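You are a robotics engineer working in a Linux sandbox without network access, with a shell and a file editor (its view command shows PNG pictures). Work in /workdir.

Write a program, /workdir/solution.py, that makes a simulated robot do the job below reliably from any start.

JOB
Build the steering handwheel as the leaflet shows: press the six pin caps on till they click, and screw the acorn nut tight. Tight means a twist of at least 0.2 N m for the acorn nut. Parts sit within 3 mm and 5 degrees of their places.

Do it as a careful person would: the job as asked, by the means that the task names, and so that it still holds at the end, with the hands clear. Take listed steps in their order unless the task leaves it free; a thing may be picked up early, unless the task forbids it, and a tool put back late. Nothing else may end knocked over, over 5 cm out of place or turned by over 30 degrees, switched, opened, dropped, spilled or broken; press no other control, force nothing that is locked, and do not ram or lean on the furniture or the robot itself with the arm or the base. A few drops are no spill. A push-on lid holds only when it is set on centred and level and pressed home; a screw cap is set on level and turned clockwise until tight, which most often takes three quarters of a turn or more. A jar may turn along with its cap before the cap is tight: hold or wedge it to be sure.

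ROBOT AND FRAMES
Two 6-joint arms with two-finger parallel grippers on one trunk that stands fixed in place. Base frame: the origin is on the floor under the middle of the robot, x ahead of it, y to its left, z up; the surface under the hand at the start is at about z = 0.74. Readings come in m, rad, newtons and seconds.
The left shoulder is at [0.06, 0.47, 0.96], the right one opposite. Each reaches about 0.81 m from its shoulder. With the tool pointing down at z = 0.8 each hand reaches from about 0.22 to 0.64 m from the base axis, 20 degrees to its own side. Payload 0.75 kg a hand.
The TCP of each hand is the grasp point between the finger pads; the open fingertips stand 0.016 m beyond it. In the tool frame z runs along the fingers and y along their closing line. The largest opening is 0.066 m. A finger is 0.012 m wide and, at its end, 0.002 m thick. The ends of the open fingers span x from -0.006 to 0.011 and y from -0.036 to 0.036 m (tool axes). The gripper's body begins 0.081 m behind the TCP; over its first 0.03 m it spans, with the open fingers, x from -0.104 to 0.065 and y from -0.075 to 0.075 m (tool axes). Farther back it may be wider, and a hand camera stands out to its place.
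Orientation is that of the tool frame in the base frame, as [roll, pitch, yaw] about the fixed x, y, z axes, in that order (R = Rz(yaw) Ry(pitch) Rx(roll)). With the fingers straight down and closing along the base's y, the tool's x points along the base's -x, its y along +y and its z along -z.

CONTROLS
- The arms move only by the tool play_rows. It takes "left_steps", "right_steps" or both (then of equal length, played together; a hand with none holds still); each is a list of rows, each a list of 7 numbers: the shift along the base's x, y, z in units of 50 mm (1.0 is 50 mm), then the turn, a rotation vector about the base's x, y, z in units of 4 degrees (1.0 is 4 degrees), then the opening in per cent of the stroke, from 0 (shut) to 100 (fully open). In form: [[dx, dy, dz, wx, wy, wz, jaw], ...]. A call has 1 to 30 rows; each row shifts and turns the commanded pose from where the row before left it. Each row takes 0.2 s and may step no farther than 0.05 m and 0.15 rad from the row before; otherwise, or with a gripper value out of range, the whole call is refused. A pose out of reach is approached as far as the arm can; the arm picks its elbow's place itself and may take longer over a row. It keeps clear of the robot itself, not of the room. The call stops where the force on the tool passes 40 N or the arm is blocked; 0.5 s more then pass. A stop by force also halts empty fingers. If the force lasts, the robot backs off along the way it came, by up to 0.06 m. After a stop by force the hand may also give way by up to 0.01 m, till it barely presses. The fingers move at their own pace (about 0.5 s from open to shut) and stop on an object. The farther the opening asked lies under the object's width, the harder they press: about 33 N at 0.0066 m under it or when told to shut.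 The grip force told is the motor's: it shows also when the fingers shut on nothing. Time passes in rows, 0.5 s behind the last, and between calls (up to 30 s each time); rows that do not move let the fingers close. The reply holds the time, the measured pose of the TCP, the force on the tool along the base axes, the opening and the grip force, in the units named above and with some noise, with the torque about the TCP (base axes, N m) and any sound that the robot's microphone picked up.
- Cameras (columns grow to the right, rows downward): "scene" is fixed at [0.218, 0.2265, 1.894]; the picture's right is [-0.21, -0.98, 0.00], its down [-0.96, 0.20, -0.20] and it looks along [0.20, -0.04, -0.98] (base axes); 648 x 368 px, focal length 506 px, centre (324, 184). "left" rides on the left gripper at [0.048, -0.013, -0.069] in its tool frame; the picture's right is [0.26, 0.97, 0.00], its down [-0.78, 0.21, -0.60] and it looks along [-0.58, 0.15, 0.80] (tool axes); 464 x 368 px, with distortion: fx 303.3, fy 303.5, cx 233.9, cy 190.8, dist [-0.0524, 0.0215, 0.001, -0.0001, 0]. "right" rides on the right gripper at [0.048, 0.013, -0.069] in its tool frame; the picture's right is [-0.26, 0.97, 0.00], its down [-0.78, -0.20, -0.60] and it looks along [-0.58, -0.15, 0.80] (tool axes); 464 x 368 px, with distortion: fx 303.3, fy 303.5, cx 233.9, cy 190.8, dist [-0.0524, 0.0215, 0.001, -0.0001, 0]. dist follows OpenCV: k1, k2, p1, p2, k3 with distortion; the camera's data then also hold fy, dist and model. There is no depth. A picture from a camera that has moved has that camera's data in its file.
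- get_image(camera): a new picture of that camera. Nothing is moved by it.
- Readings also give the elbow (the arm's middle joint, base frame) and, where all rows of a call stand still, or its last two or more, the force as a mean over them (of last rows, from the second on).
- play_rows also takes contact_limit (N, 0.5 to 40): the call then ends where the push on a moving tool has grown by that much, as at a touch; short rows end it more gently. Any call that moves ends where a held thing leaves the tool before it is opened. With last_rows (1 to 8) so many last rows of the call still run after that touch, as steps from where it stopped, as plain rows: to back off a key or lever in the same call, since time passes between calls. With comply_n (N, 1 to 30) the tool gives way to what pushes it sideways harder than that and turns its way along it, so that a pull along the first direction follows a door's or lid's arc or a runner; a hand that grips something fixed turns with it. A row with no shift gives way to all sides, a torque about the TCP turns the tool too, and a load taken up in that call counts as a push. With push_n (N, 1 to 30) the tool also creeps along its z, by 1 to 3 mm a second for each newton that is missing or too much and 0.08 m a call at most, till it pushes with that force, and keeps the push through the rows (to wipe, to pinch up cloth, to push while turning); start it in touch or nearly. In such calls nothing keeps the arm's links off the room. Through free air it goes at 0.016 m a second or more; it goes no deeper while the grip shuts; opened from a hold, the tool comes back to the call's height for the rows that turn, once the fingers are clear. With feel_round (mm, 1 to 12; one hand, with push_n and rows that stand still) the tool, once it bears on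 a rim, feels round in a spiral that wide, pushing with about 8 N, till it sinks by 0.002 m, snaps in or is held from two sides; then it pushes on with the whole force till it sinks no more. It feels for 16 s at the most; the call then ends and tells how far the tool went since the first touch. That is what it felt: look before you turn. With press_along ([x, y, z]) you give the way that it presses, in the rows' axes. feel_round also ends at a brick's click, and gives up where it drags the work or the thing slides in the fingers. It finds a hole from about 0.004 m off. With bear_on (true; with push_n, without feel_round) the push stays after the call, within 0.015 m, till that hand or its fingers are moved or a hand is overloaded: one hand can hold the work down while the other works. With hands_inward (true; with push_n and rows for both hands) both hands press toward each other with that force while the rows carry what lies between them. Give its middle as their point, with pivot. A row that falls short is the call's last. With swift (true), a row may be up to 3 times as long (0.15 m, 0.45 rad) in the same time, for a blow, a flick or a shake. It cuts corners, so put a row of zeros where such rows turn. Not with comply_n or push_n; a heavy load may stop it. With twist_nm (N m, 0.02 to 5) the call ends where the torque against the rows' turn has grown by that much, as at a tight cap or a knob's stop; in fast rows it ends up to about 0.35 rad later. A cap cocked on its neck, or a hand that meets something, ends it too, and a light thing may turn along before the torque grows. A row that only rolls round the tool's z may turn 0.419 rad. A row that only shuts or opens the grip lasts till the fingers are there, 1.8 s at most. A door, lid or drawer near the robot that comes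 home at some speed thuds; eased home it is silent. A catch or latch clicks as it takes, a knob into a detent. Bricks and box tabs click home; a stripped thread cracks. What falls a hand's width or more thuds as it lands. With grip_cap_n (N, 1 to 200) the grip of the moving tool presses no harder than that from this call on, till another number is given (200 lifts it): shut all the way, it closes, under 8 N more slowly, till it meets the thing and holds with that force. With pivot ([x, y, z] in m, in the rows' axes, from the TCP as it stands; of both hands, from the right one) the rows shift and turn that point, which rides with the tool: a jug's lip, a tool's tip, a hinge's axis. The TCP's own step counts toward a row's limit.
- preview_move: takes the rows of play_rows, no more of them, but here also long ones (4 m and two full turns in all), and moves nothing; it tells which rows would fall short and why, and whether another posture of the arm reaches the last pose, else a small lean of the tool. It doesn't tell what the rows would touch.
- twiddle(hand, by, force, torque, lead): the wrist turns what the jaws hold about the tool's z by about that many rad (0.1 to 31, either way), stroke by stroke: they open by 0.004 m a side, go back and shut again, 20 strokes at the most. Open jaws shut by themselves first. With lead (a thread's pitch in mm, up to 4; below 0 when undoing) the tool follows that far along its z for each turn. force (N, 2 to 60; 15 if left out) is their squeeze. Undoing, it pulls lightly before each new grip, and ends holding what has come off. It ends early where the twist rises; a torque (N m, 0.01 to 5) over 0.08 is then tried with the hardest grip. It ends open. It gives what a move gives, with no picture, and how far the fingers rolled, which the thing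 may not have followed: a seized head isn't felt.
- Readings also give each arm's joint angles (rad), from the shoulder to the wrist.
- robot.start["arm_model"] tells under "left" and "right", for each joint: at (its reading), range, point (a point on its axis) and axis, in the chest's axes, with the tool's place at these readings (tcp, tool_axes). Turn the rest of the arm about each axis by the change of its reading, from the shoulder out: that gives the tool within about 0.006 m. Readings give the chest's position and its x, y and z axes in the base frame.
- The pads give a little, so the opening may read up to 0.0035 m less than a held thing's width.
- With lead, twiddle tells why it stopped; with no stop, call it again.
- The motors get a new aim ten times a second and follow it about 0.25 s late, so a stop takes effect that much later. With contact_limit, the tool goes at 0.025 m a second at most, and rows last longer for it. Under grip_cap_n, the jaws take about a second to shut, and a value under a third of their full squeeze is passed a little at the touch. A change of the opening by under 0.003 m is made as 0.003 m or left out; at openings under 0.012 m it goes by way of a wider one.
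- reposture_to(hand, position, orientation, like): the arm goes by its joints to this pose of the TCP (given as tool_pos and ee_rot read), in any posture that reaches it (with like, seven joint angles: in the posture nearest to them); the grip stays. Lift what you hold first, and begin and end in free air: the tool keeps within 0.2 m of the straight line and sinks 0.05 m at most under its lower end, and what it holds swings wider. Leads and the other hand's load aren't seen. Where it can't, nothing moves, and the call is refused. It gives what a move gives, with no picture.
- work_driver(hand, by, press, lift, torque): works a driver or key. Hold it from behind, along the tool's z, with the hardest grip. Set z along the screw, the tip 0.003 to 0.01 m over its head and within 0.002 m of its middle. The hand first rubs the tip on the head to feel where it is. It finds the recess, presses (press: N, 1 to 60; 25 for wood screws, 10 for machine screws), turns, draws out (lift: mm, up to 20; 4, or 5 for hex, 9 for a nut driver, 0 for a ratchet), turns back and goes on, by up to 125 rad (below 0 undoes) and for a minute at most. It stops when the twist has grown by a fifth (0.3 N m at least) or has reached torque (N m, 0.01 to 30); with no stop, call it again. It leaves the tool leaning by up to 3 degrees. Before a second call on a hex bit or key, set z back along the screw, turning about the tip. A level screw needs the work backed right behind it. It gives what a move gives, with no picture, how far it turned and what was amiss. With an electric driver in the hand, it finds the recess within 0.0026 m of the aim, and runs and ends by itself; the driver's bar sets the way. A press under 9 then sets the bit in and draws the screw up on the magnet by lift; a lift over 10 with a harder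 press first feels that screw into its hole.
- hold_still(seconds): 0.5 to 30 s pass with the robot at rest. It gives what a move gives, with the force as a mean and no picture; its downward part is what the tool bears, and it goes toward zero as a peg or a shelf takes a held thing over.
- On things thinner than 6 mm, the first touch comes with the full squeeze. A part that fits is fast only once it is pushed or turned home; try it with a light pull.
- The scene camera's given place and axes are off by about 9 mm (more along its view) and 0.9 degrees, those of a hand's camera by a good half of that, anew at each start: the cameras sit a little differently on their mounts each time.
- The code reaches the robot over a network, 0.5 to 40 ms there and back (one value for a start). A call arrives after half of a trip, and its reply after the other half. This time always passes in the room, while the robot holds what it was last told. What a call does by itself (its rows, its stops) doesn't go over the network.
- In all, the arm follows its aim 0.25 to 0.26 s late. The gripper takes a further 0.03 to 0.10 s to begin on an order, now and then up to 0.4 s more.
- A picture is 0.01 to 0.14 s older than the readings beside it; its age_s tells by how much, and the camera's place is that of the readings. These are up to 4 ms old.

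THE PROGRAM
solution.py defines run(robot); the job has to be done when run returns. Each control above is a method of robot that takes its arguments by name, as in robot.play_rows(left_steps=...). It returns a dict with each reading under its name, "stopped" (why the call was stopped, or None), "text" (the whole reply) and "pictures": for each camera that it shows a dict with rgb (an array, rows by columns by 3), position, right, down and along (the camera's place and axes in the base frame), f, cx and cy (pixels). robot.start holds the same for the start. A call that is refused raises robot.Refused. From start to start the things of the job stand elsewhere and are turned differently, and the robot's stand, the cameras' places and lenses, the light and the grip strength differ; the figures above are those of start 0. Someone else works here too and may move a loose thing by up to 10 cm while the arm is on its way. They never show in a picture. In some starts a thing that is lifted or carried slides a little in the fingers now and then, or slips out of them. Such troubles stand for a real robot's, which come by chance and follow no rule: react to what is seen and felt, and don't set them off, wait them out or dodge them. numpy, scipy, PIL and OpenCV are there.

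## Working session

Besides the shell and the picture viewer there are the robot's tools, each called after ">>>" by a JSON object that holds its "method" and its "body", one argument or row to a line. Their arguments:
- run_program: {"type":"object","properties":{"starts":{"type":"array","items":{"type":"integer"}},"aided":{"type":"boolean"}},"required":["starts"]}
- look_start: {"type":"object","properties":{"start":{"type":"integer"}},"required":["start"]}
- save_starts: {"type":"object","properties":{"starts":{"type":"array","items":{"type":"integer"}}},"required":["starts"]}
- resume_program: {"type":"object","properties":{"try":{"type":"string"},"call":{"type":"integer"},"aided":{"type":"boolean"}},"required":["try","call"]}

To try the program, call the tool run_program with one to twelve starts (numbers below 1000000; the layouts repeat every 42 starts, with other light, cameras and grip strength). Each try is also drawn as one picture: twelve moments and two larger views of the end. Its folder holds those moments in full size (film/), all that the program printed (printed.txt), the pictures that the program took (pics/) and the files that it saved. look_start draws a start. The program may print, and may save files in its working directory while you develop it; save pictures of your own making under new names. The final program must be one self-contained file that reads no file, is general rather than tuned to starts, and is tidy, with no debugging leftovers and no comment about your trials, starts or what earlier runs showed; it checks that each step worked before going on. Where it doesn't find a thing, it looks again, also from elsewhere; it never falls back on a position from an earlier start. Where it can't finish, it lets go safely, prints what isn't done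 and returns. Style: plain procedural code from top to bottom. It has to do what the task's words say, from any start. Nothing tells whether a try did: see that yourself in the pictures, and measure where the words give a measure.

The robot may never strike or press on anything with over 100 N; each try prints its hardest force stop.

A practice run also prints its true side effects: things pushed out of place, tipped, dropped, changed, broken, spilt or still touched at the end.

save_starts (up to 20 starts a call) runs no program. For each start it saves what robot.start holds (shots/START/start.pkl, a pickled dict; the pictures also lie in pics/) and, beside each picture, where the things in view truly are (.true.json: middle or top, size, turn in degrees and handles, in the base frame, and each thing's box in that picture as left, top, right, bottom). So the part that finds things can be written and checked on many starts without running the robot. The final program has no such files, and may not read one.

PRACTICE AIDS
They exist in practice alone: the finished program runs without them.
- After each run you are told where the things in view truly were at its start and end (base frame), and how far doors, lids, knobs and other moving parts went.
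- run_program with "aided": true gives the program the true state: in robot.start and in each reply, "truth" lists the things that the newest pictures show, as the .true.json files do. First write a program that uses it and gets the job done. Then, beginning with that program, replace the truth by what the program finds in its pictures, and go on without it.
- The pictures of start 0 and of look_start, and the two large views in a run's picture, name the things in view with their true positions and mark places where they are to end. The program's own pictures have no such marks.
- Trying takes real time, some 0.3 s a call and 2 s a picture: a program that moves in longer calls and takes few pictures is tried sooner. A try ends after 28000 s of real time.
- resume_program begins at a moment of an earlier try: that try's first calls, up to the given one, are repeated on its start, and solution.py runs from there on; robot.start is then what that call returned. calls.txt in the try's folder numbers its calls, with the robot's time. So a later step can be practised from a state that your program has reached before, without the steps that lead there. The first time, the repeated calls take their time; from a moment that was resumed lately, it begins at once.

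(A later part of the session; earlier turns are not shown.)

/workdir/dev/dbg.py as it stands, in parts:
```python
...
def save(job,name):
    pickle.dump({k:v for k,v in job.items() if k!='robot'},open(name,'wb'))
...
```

View /tmp/last_99.png

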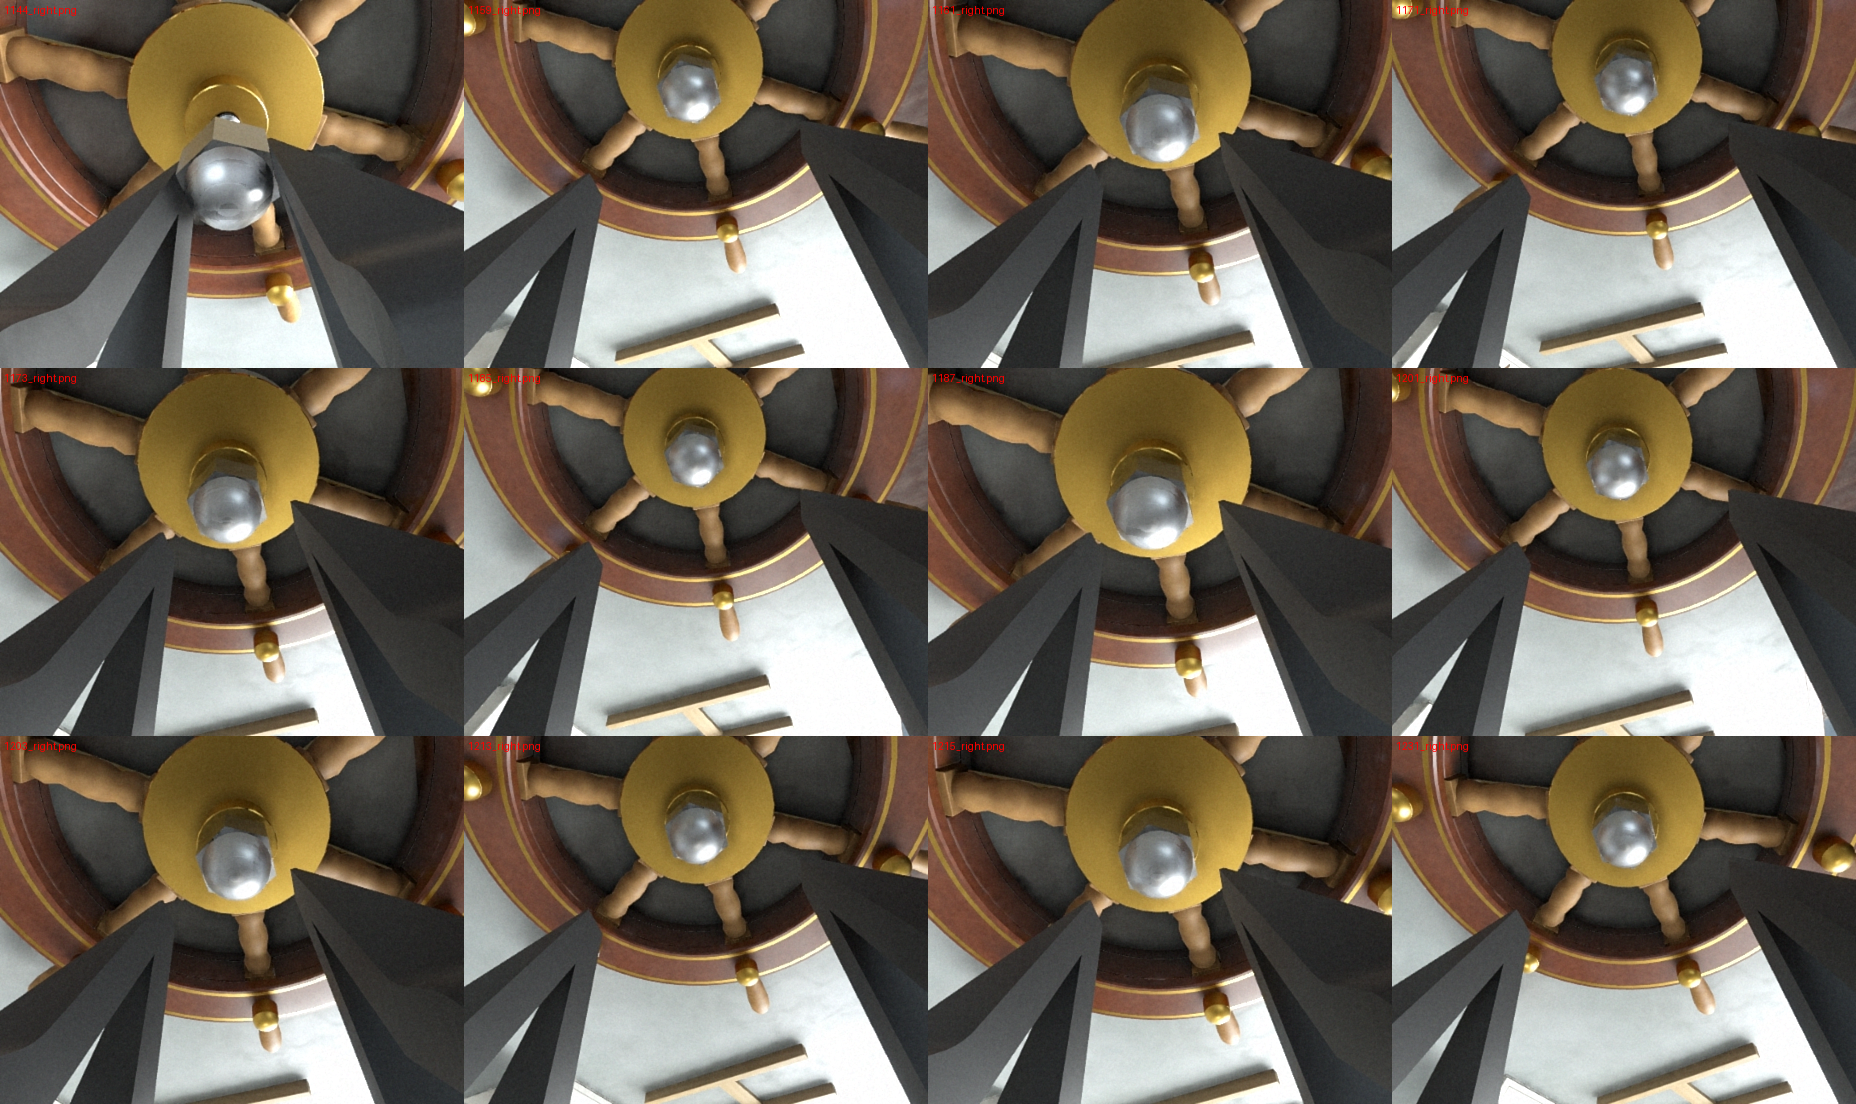

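View /tmp/last_105.png

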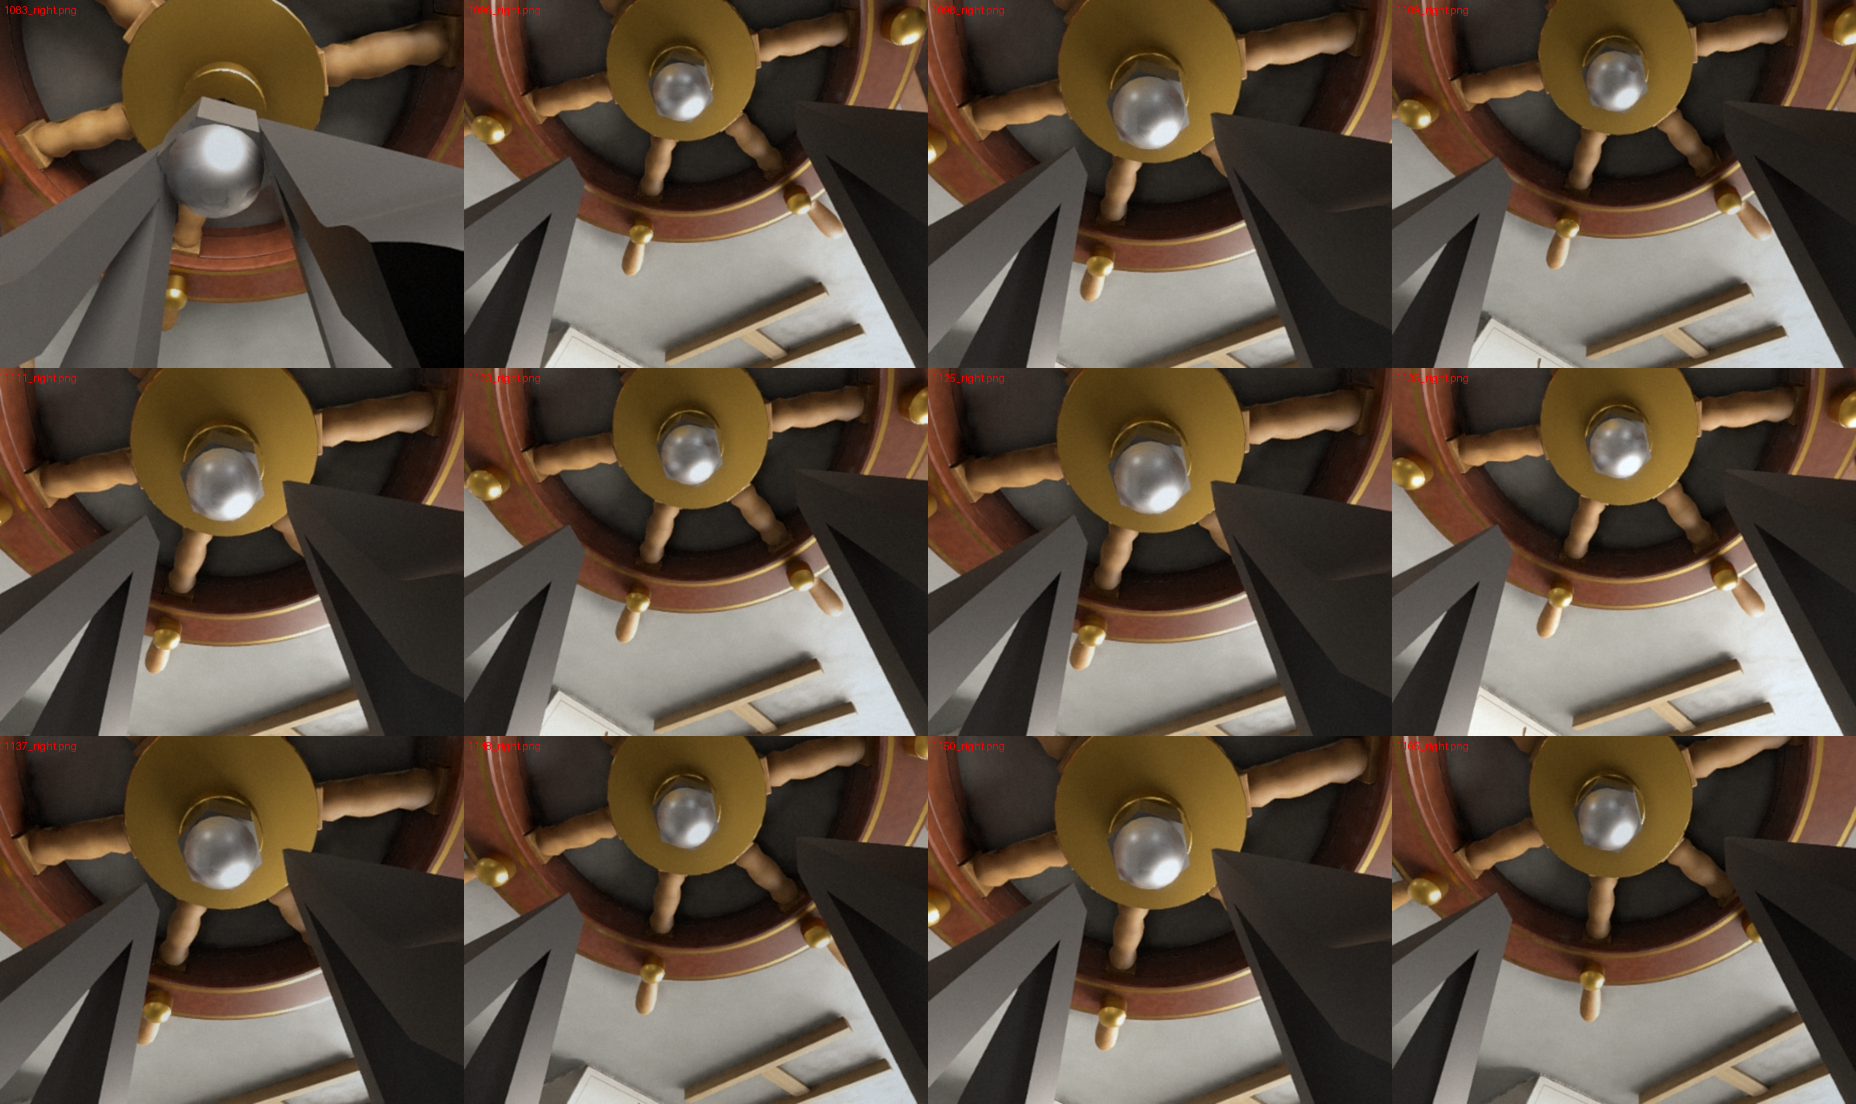

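View /tmp/last_106.png

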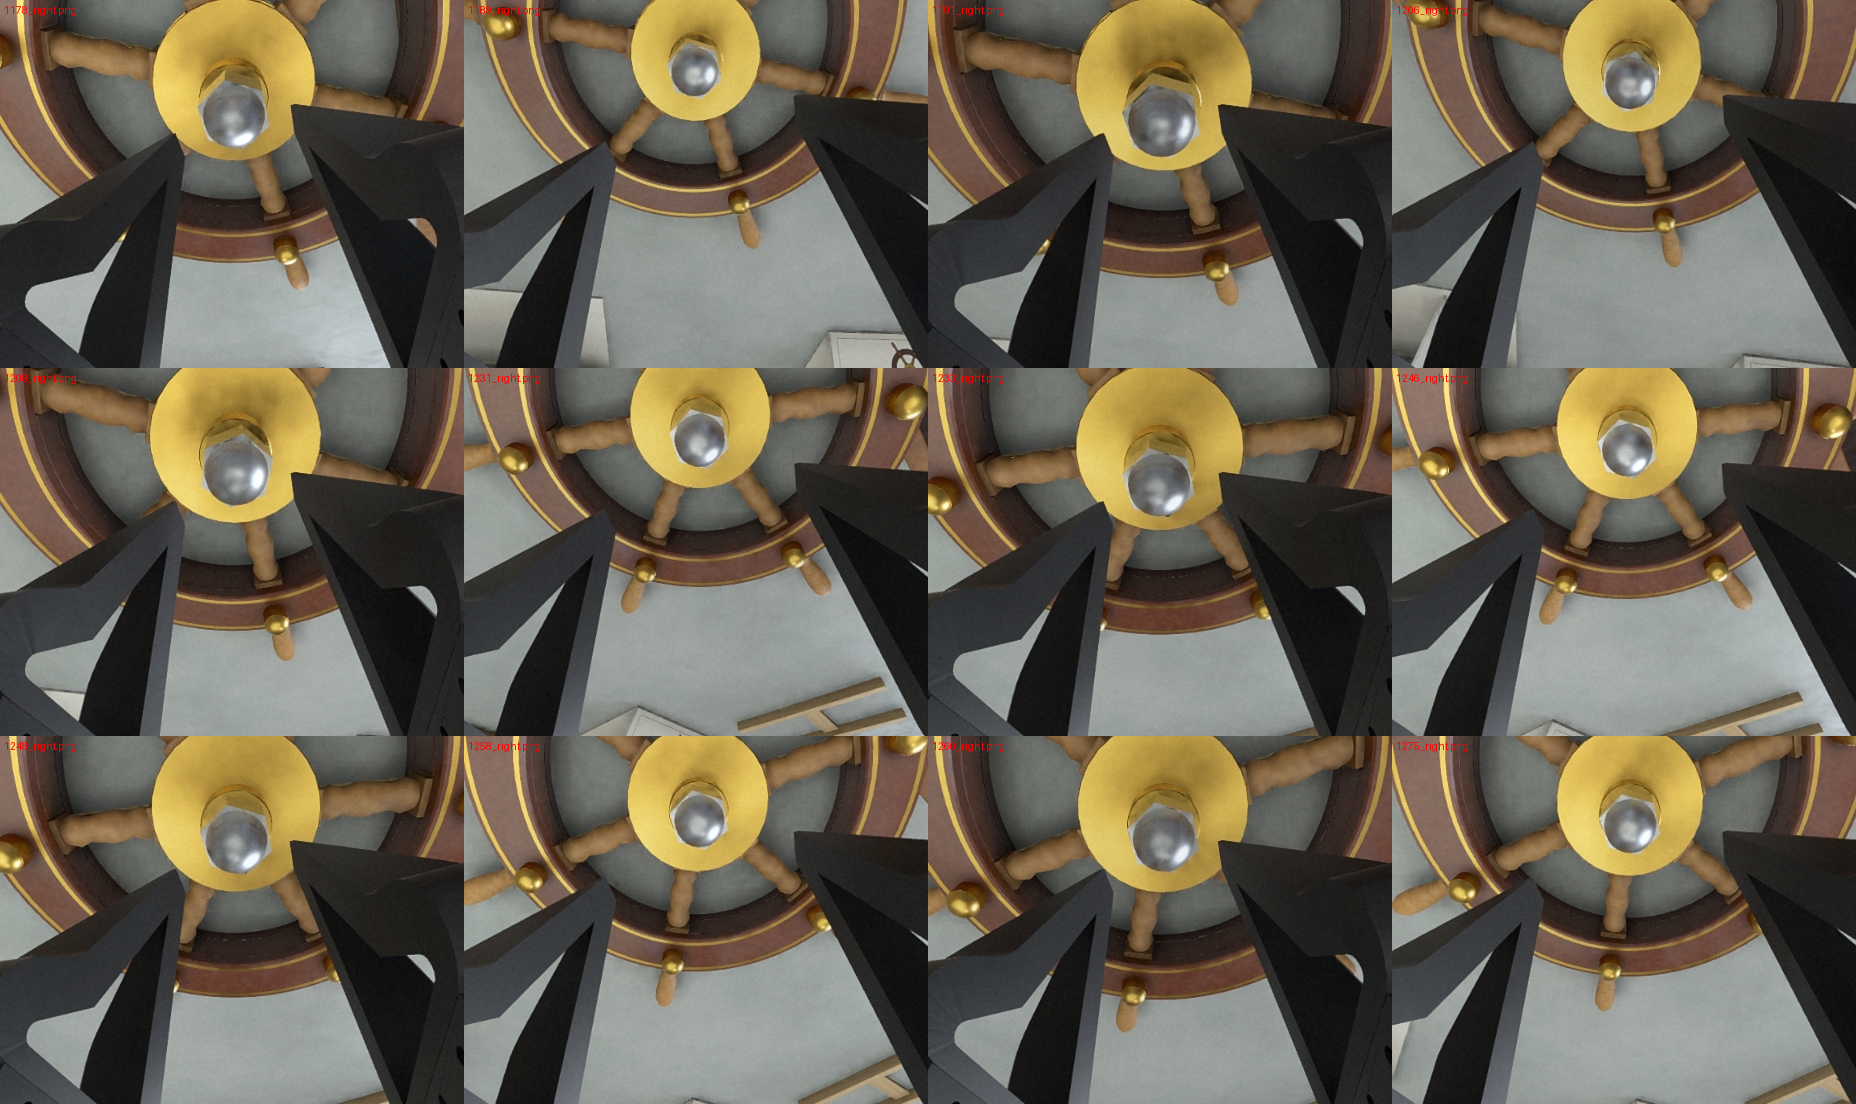

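```bash
cd /workdir && cat > /tmp/mont2.py <<'E'
import sys,glob,os
from PIL import Image, ImageDraw
s=sys.argv[1]; a=int(sys.argv[2]); b=int(sys.argv[3])
fs=sorted(glob.glob(f'runs/043_start{s}/pics/*.png'),key=lambda f:int(os.path.basename(f).split('_')[0]))
fs=fs[a:b]
W,H=278,221
n=len(fs); C=7; R=(n+C-1)//C
im=Image.new('RGB',(W*C,H*R))
for i,f in enumerate(fs):
    p=Image.open(f).convert('RGB'); p.thumbnail((W,H))
    ImageDraw.Draw(p).text((4,4),os.path.basename(f),fill=(255,0,0))
    im.paste(p,((i%C)*W,(i//C)*H))
im.save(f'/tmp/pre_{s}.png')
E
for s in 99 105 106; do python3 /tmp/mont2.py $s -47 -12; ls runs/043_start$s/pics | grep scene.png | sort -n | tail -5; ls runs/043_start$s/film; done
```

```text
000_scene.png
00_0s.png
01_43s.png
02_94s.png
03_169s.png
04_233s.png
05_363s.png
06_499s.png
07_764s.png
08_892s.png
09_1043s.png
10_1288s.png
11_1498s.png
000_scene.png
00_0s.png
01_43s.png
02_94s.png
03_161s.png
04_230s.png
05_323s.png
06_511s.png
07_699s.png
08_863s.png
09_1008s.png
10_1247s.png
11_1447s.png
000_scene.png
00_0s.png
01_43s.png
02_92s.png
03_164s.png
04_231s.png
05_361s.png
06_497s.png
07_761s.png
08_890s.png
09_1039s.png
10_1357s.png
11_1574s.png
```

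View /tmp/pre_106.png

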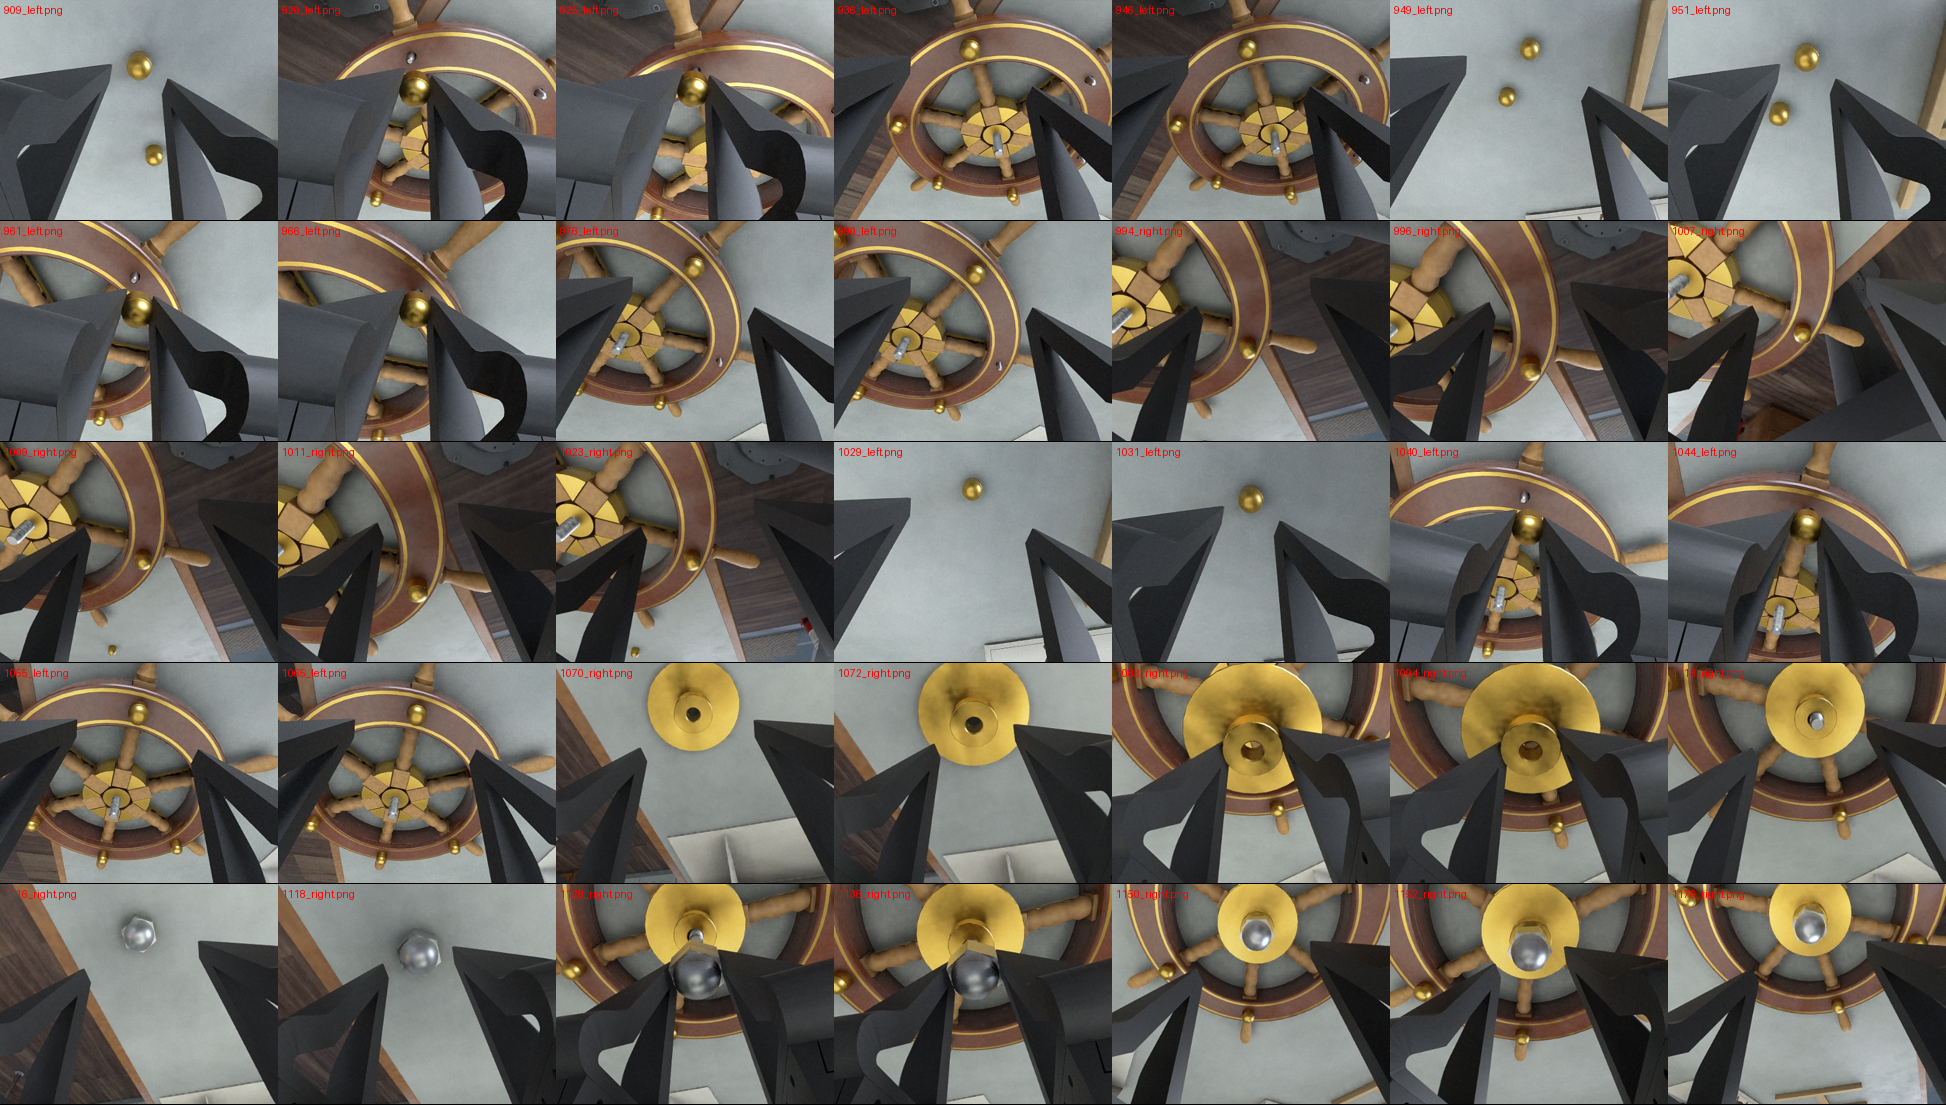

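View /tmp/pre_99.png

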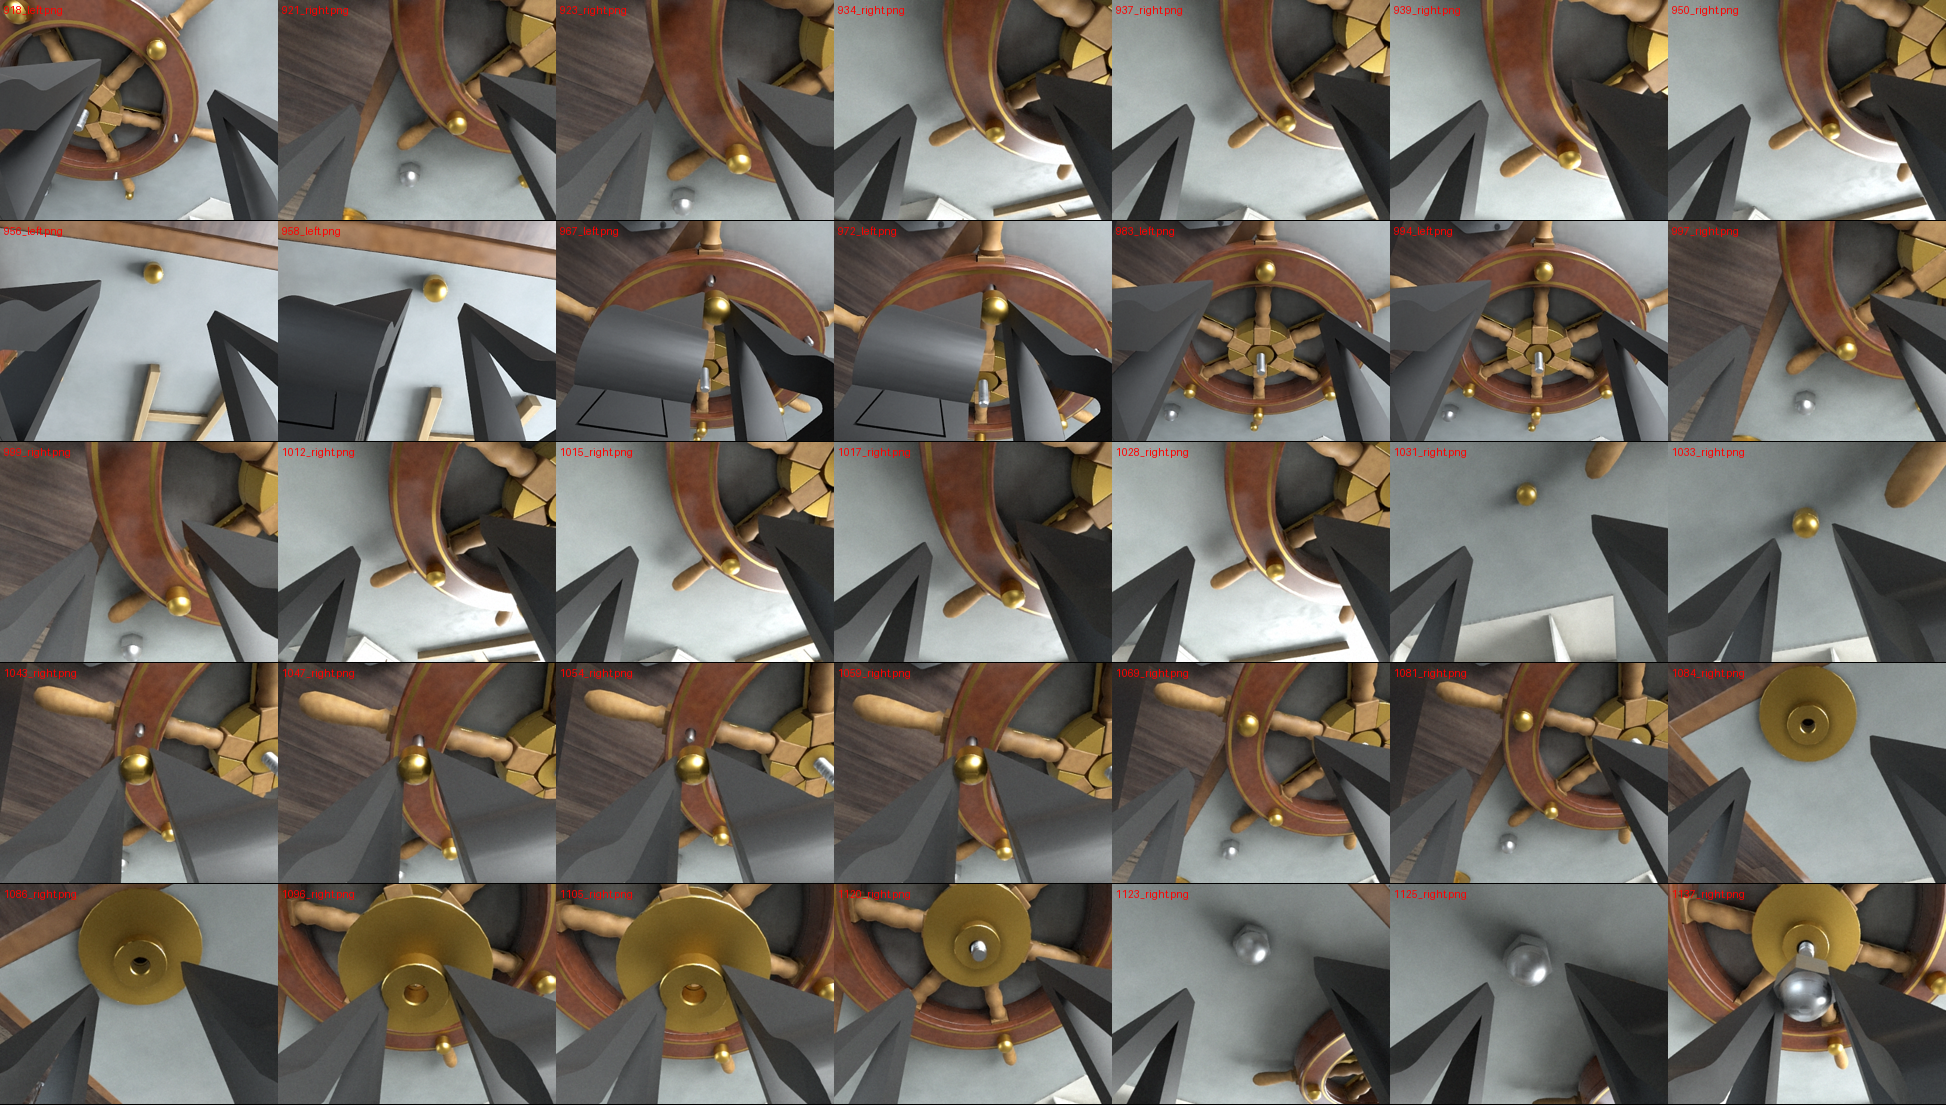

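View /tmp/pre_105.png

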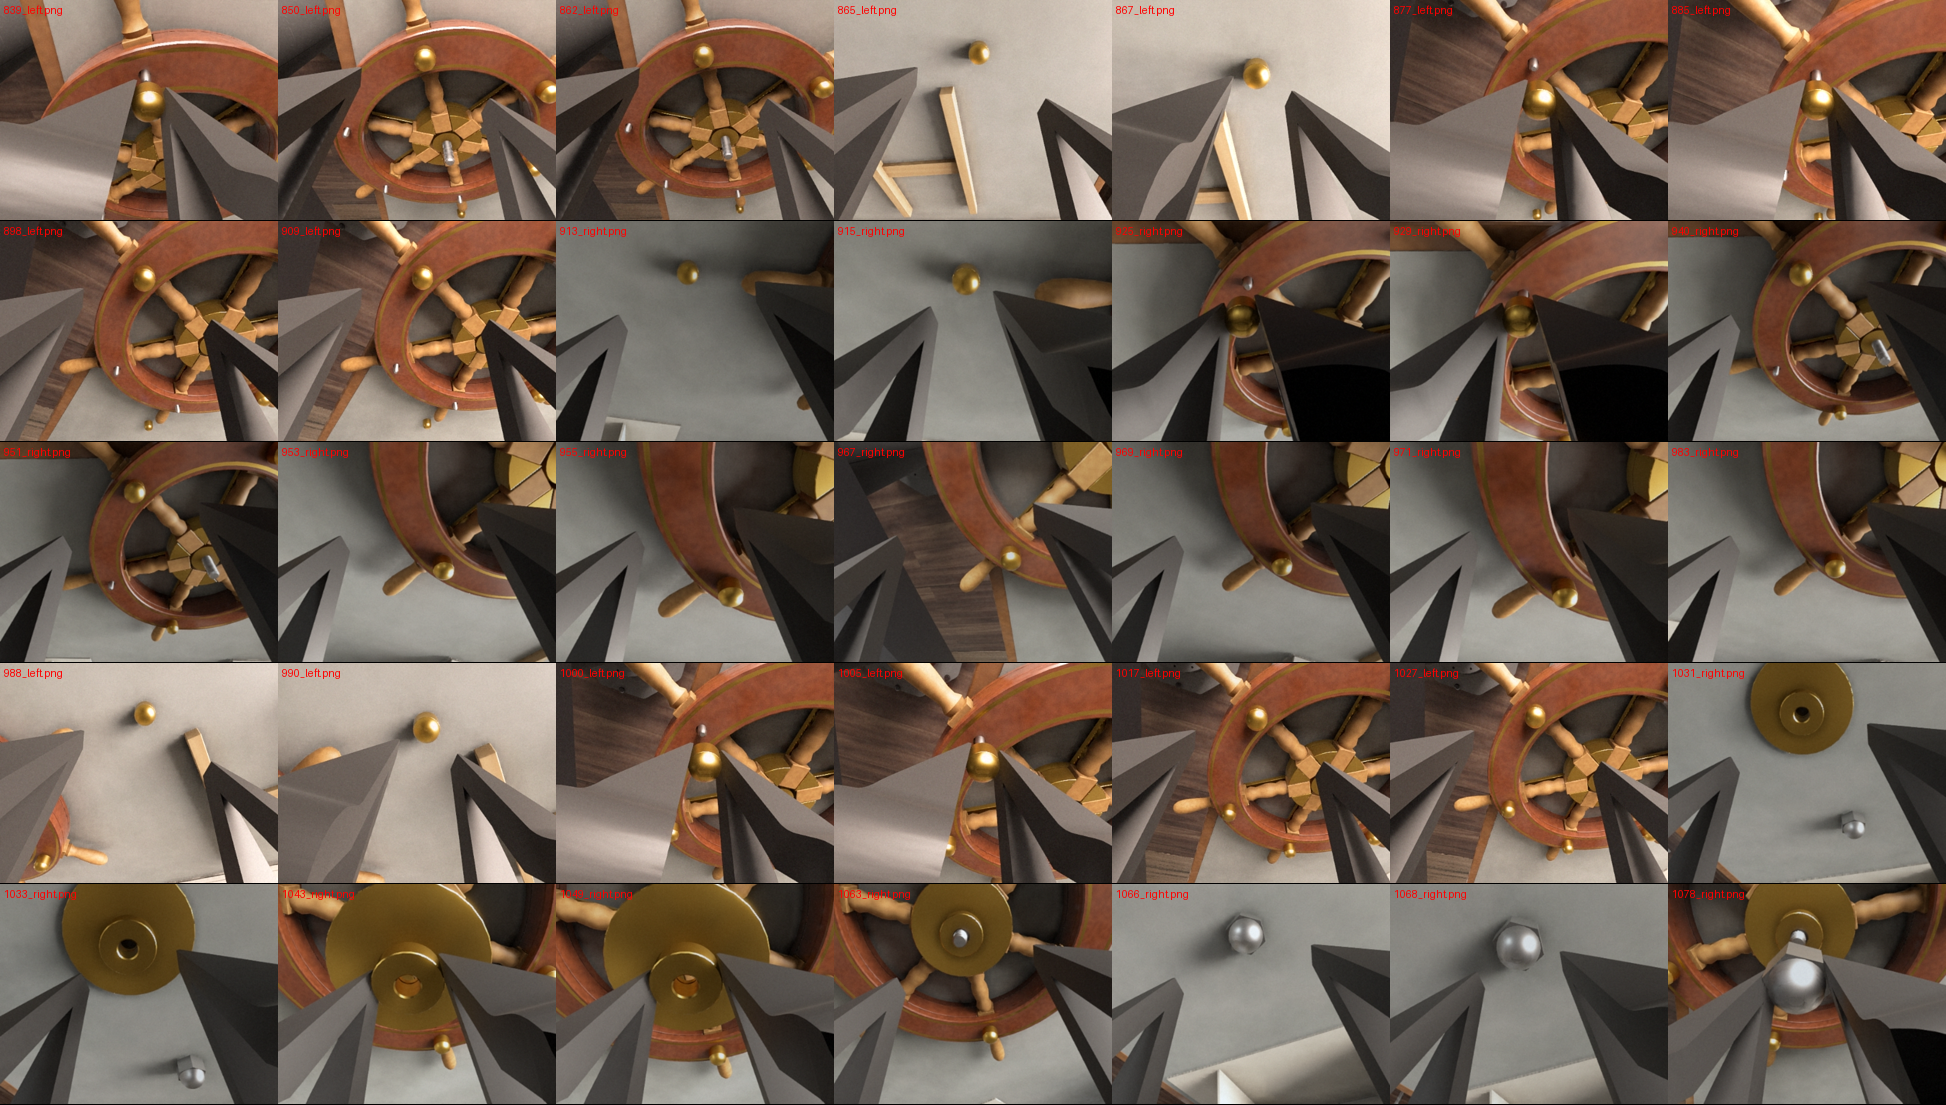

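```bash
cd /workdir && for s in $(seq 96 107); do echo -n "$s calls $(wc -l < runs/043_start$s/calls.txt) pics $(ls runs/043_start$s/pics/*.png | wc -l) ; "; tail -1 runs/043_start$s/calls.txt; done
cat > /tmp/mont3.py <<'E'
import sys,glob,os
from PIL import Image, ImageDraw
s=sys.argv[1]
fs=sorted(glob.glob(f'runs/043_start{s}/pics/*.png'),key=lambda f:int(os.path.basename(f).split('_')[0]))
W,H=196,155
C=10; P=80
for k in range(0,len(fs),P):
    g=fs[k:k+P]; R=(len(g)+C-1)//C
    im=Image.new('RGB',(W*C,H*R))
    for i,f in enumerate(g):
        p=Image.open(f).convert('RGB'); p.thumbnail((W,H))
        d=ImageDraw.Draw(p); d.rectangle((0,0,70,12),fill=(0,0,0)); d.text((2,1),os.path.basename(f)[:-4],fill=(255,255,0))
        im.paste(p,((i%C)*W,(i//C)*H))
    im.save(f'/tmp/all_{s}_{k//P}.png')
    print(f'/tmp/all_{s}_{k//P}.png')
E
python3 /tmp/mont3.py 104
```

```text
96 calls 1185 pics 210 ; 1185 1511.6 s play_rows
97 calls 1273 pics 228 ; 1273 1638.0 s play_rows
98 calls 1132 pics 208 ; 1132 1520.8 s play_rows
99 calls 1172 pics 212 ; 1172 1498.4 s play_rows
100 calls 1242 pics 225 ; 1242 1601.3 s play_rows
101 calls 1206 pics 218 ; 1206 1539.4 s play_rows
102 calls 1095 pics 198 ; 1095 1447.0 s play_rows
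103 calls 1117 pics 204 ; 1117 1456.6 s play_rows
104 calls 1654 pics 268 ; 1654 1950.8 s play_rows
105 calls 1107 pics 210 ; 1107 1446.8 s play_rows
106 calls 1216 pics 211 ; 1216 1574.1 s play_rows
107 calls 1038 pics 193 ; 1038 1385.0 s play_rows
/tmp/all_104_0.png
/tmp/all_104_1.png
/tmp/all_104_2.png
/tmp/all_104_3.png
```

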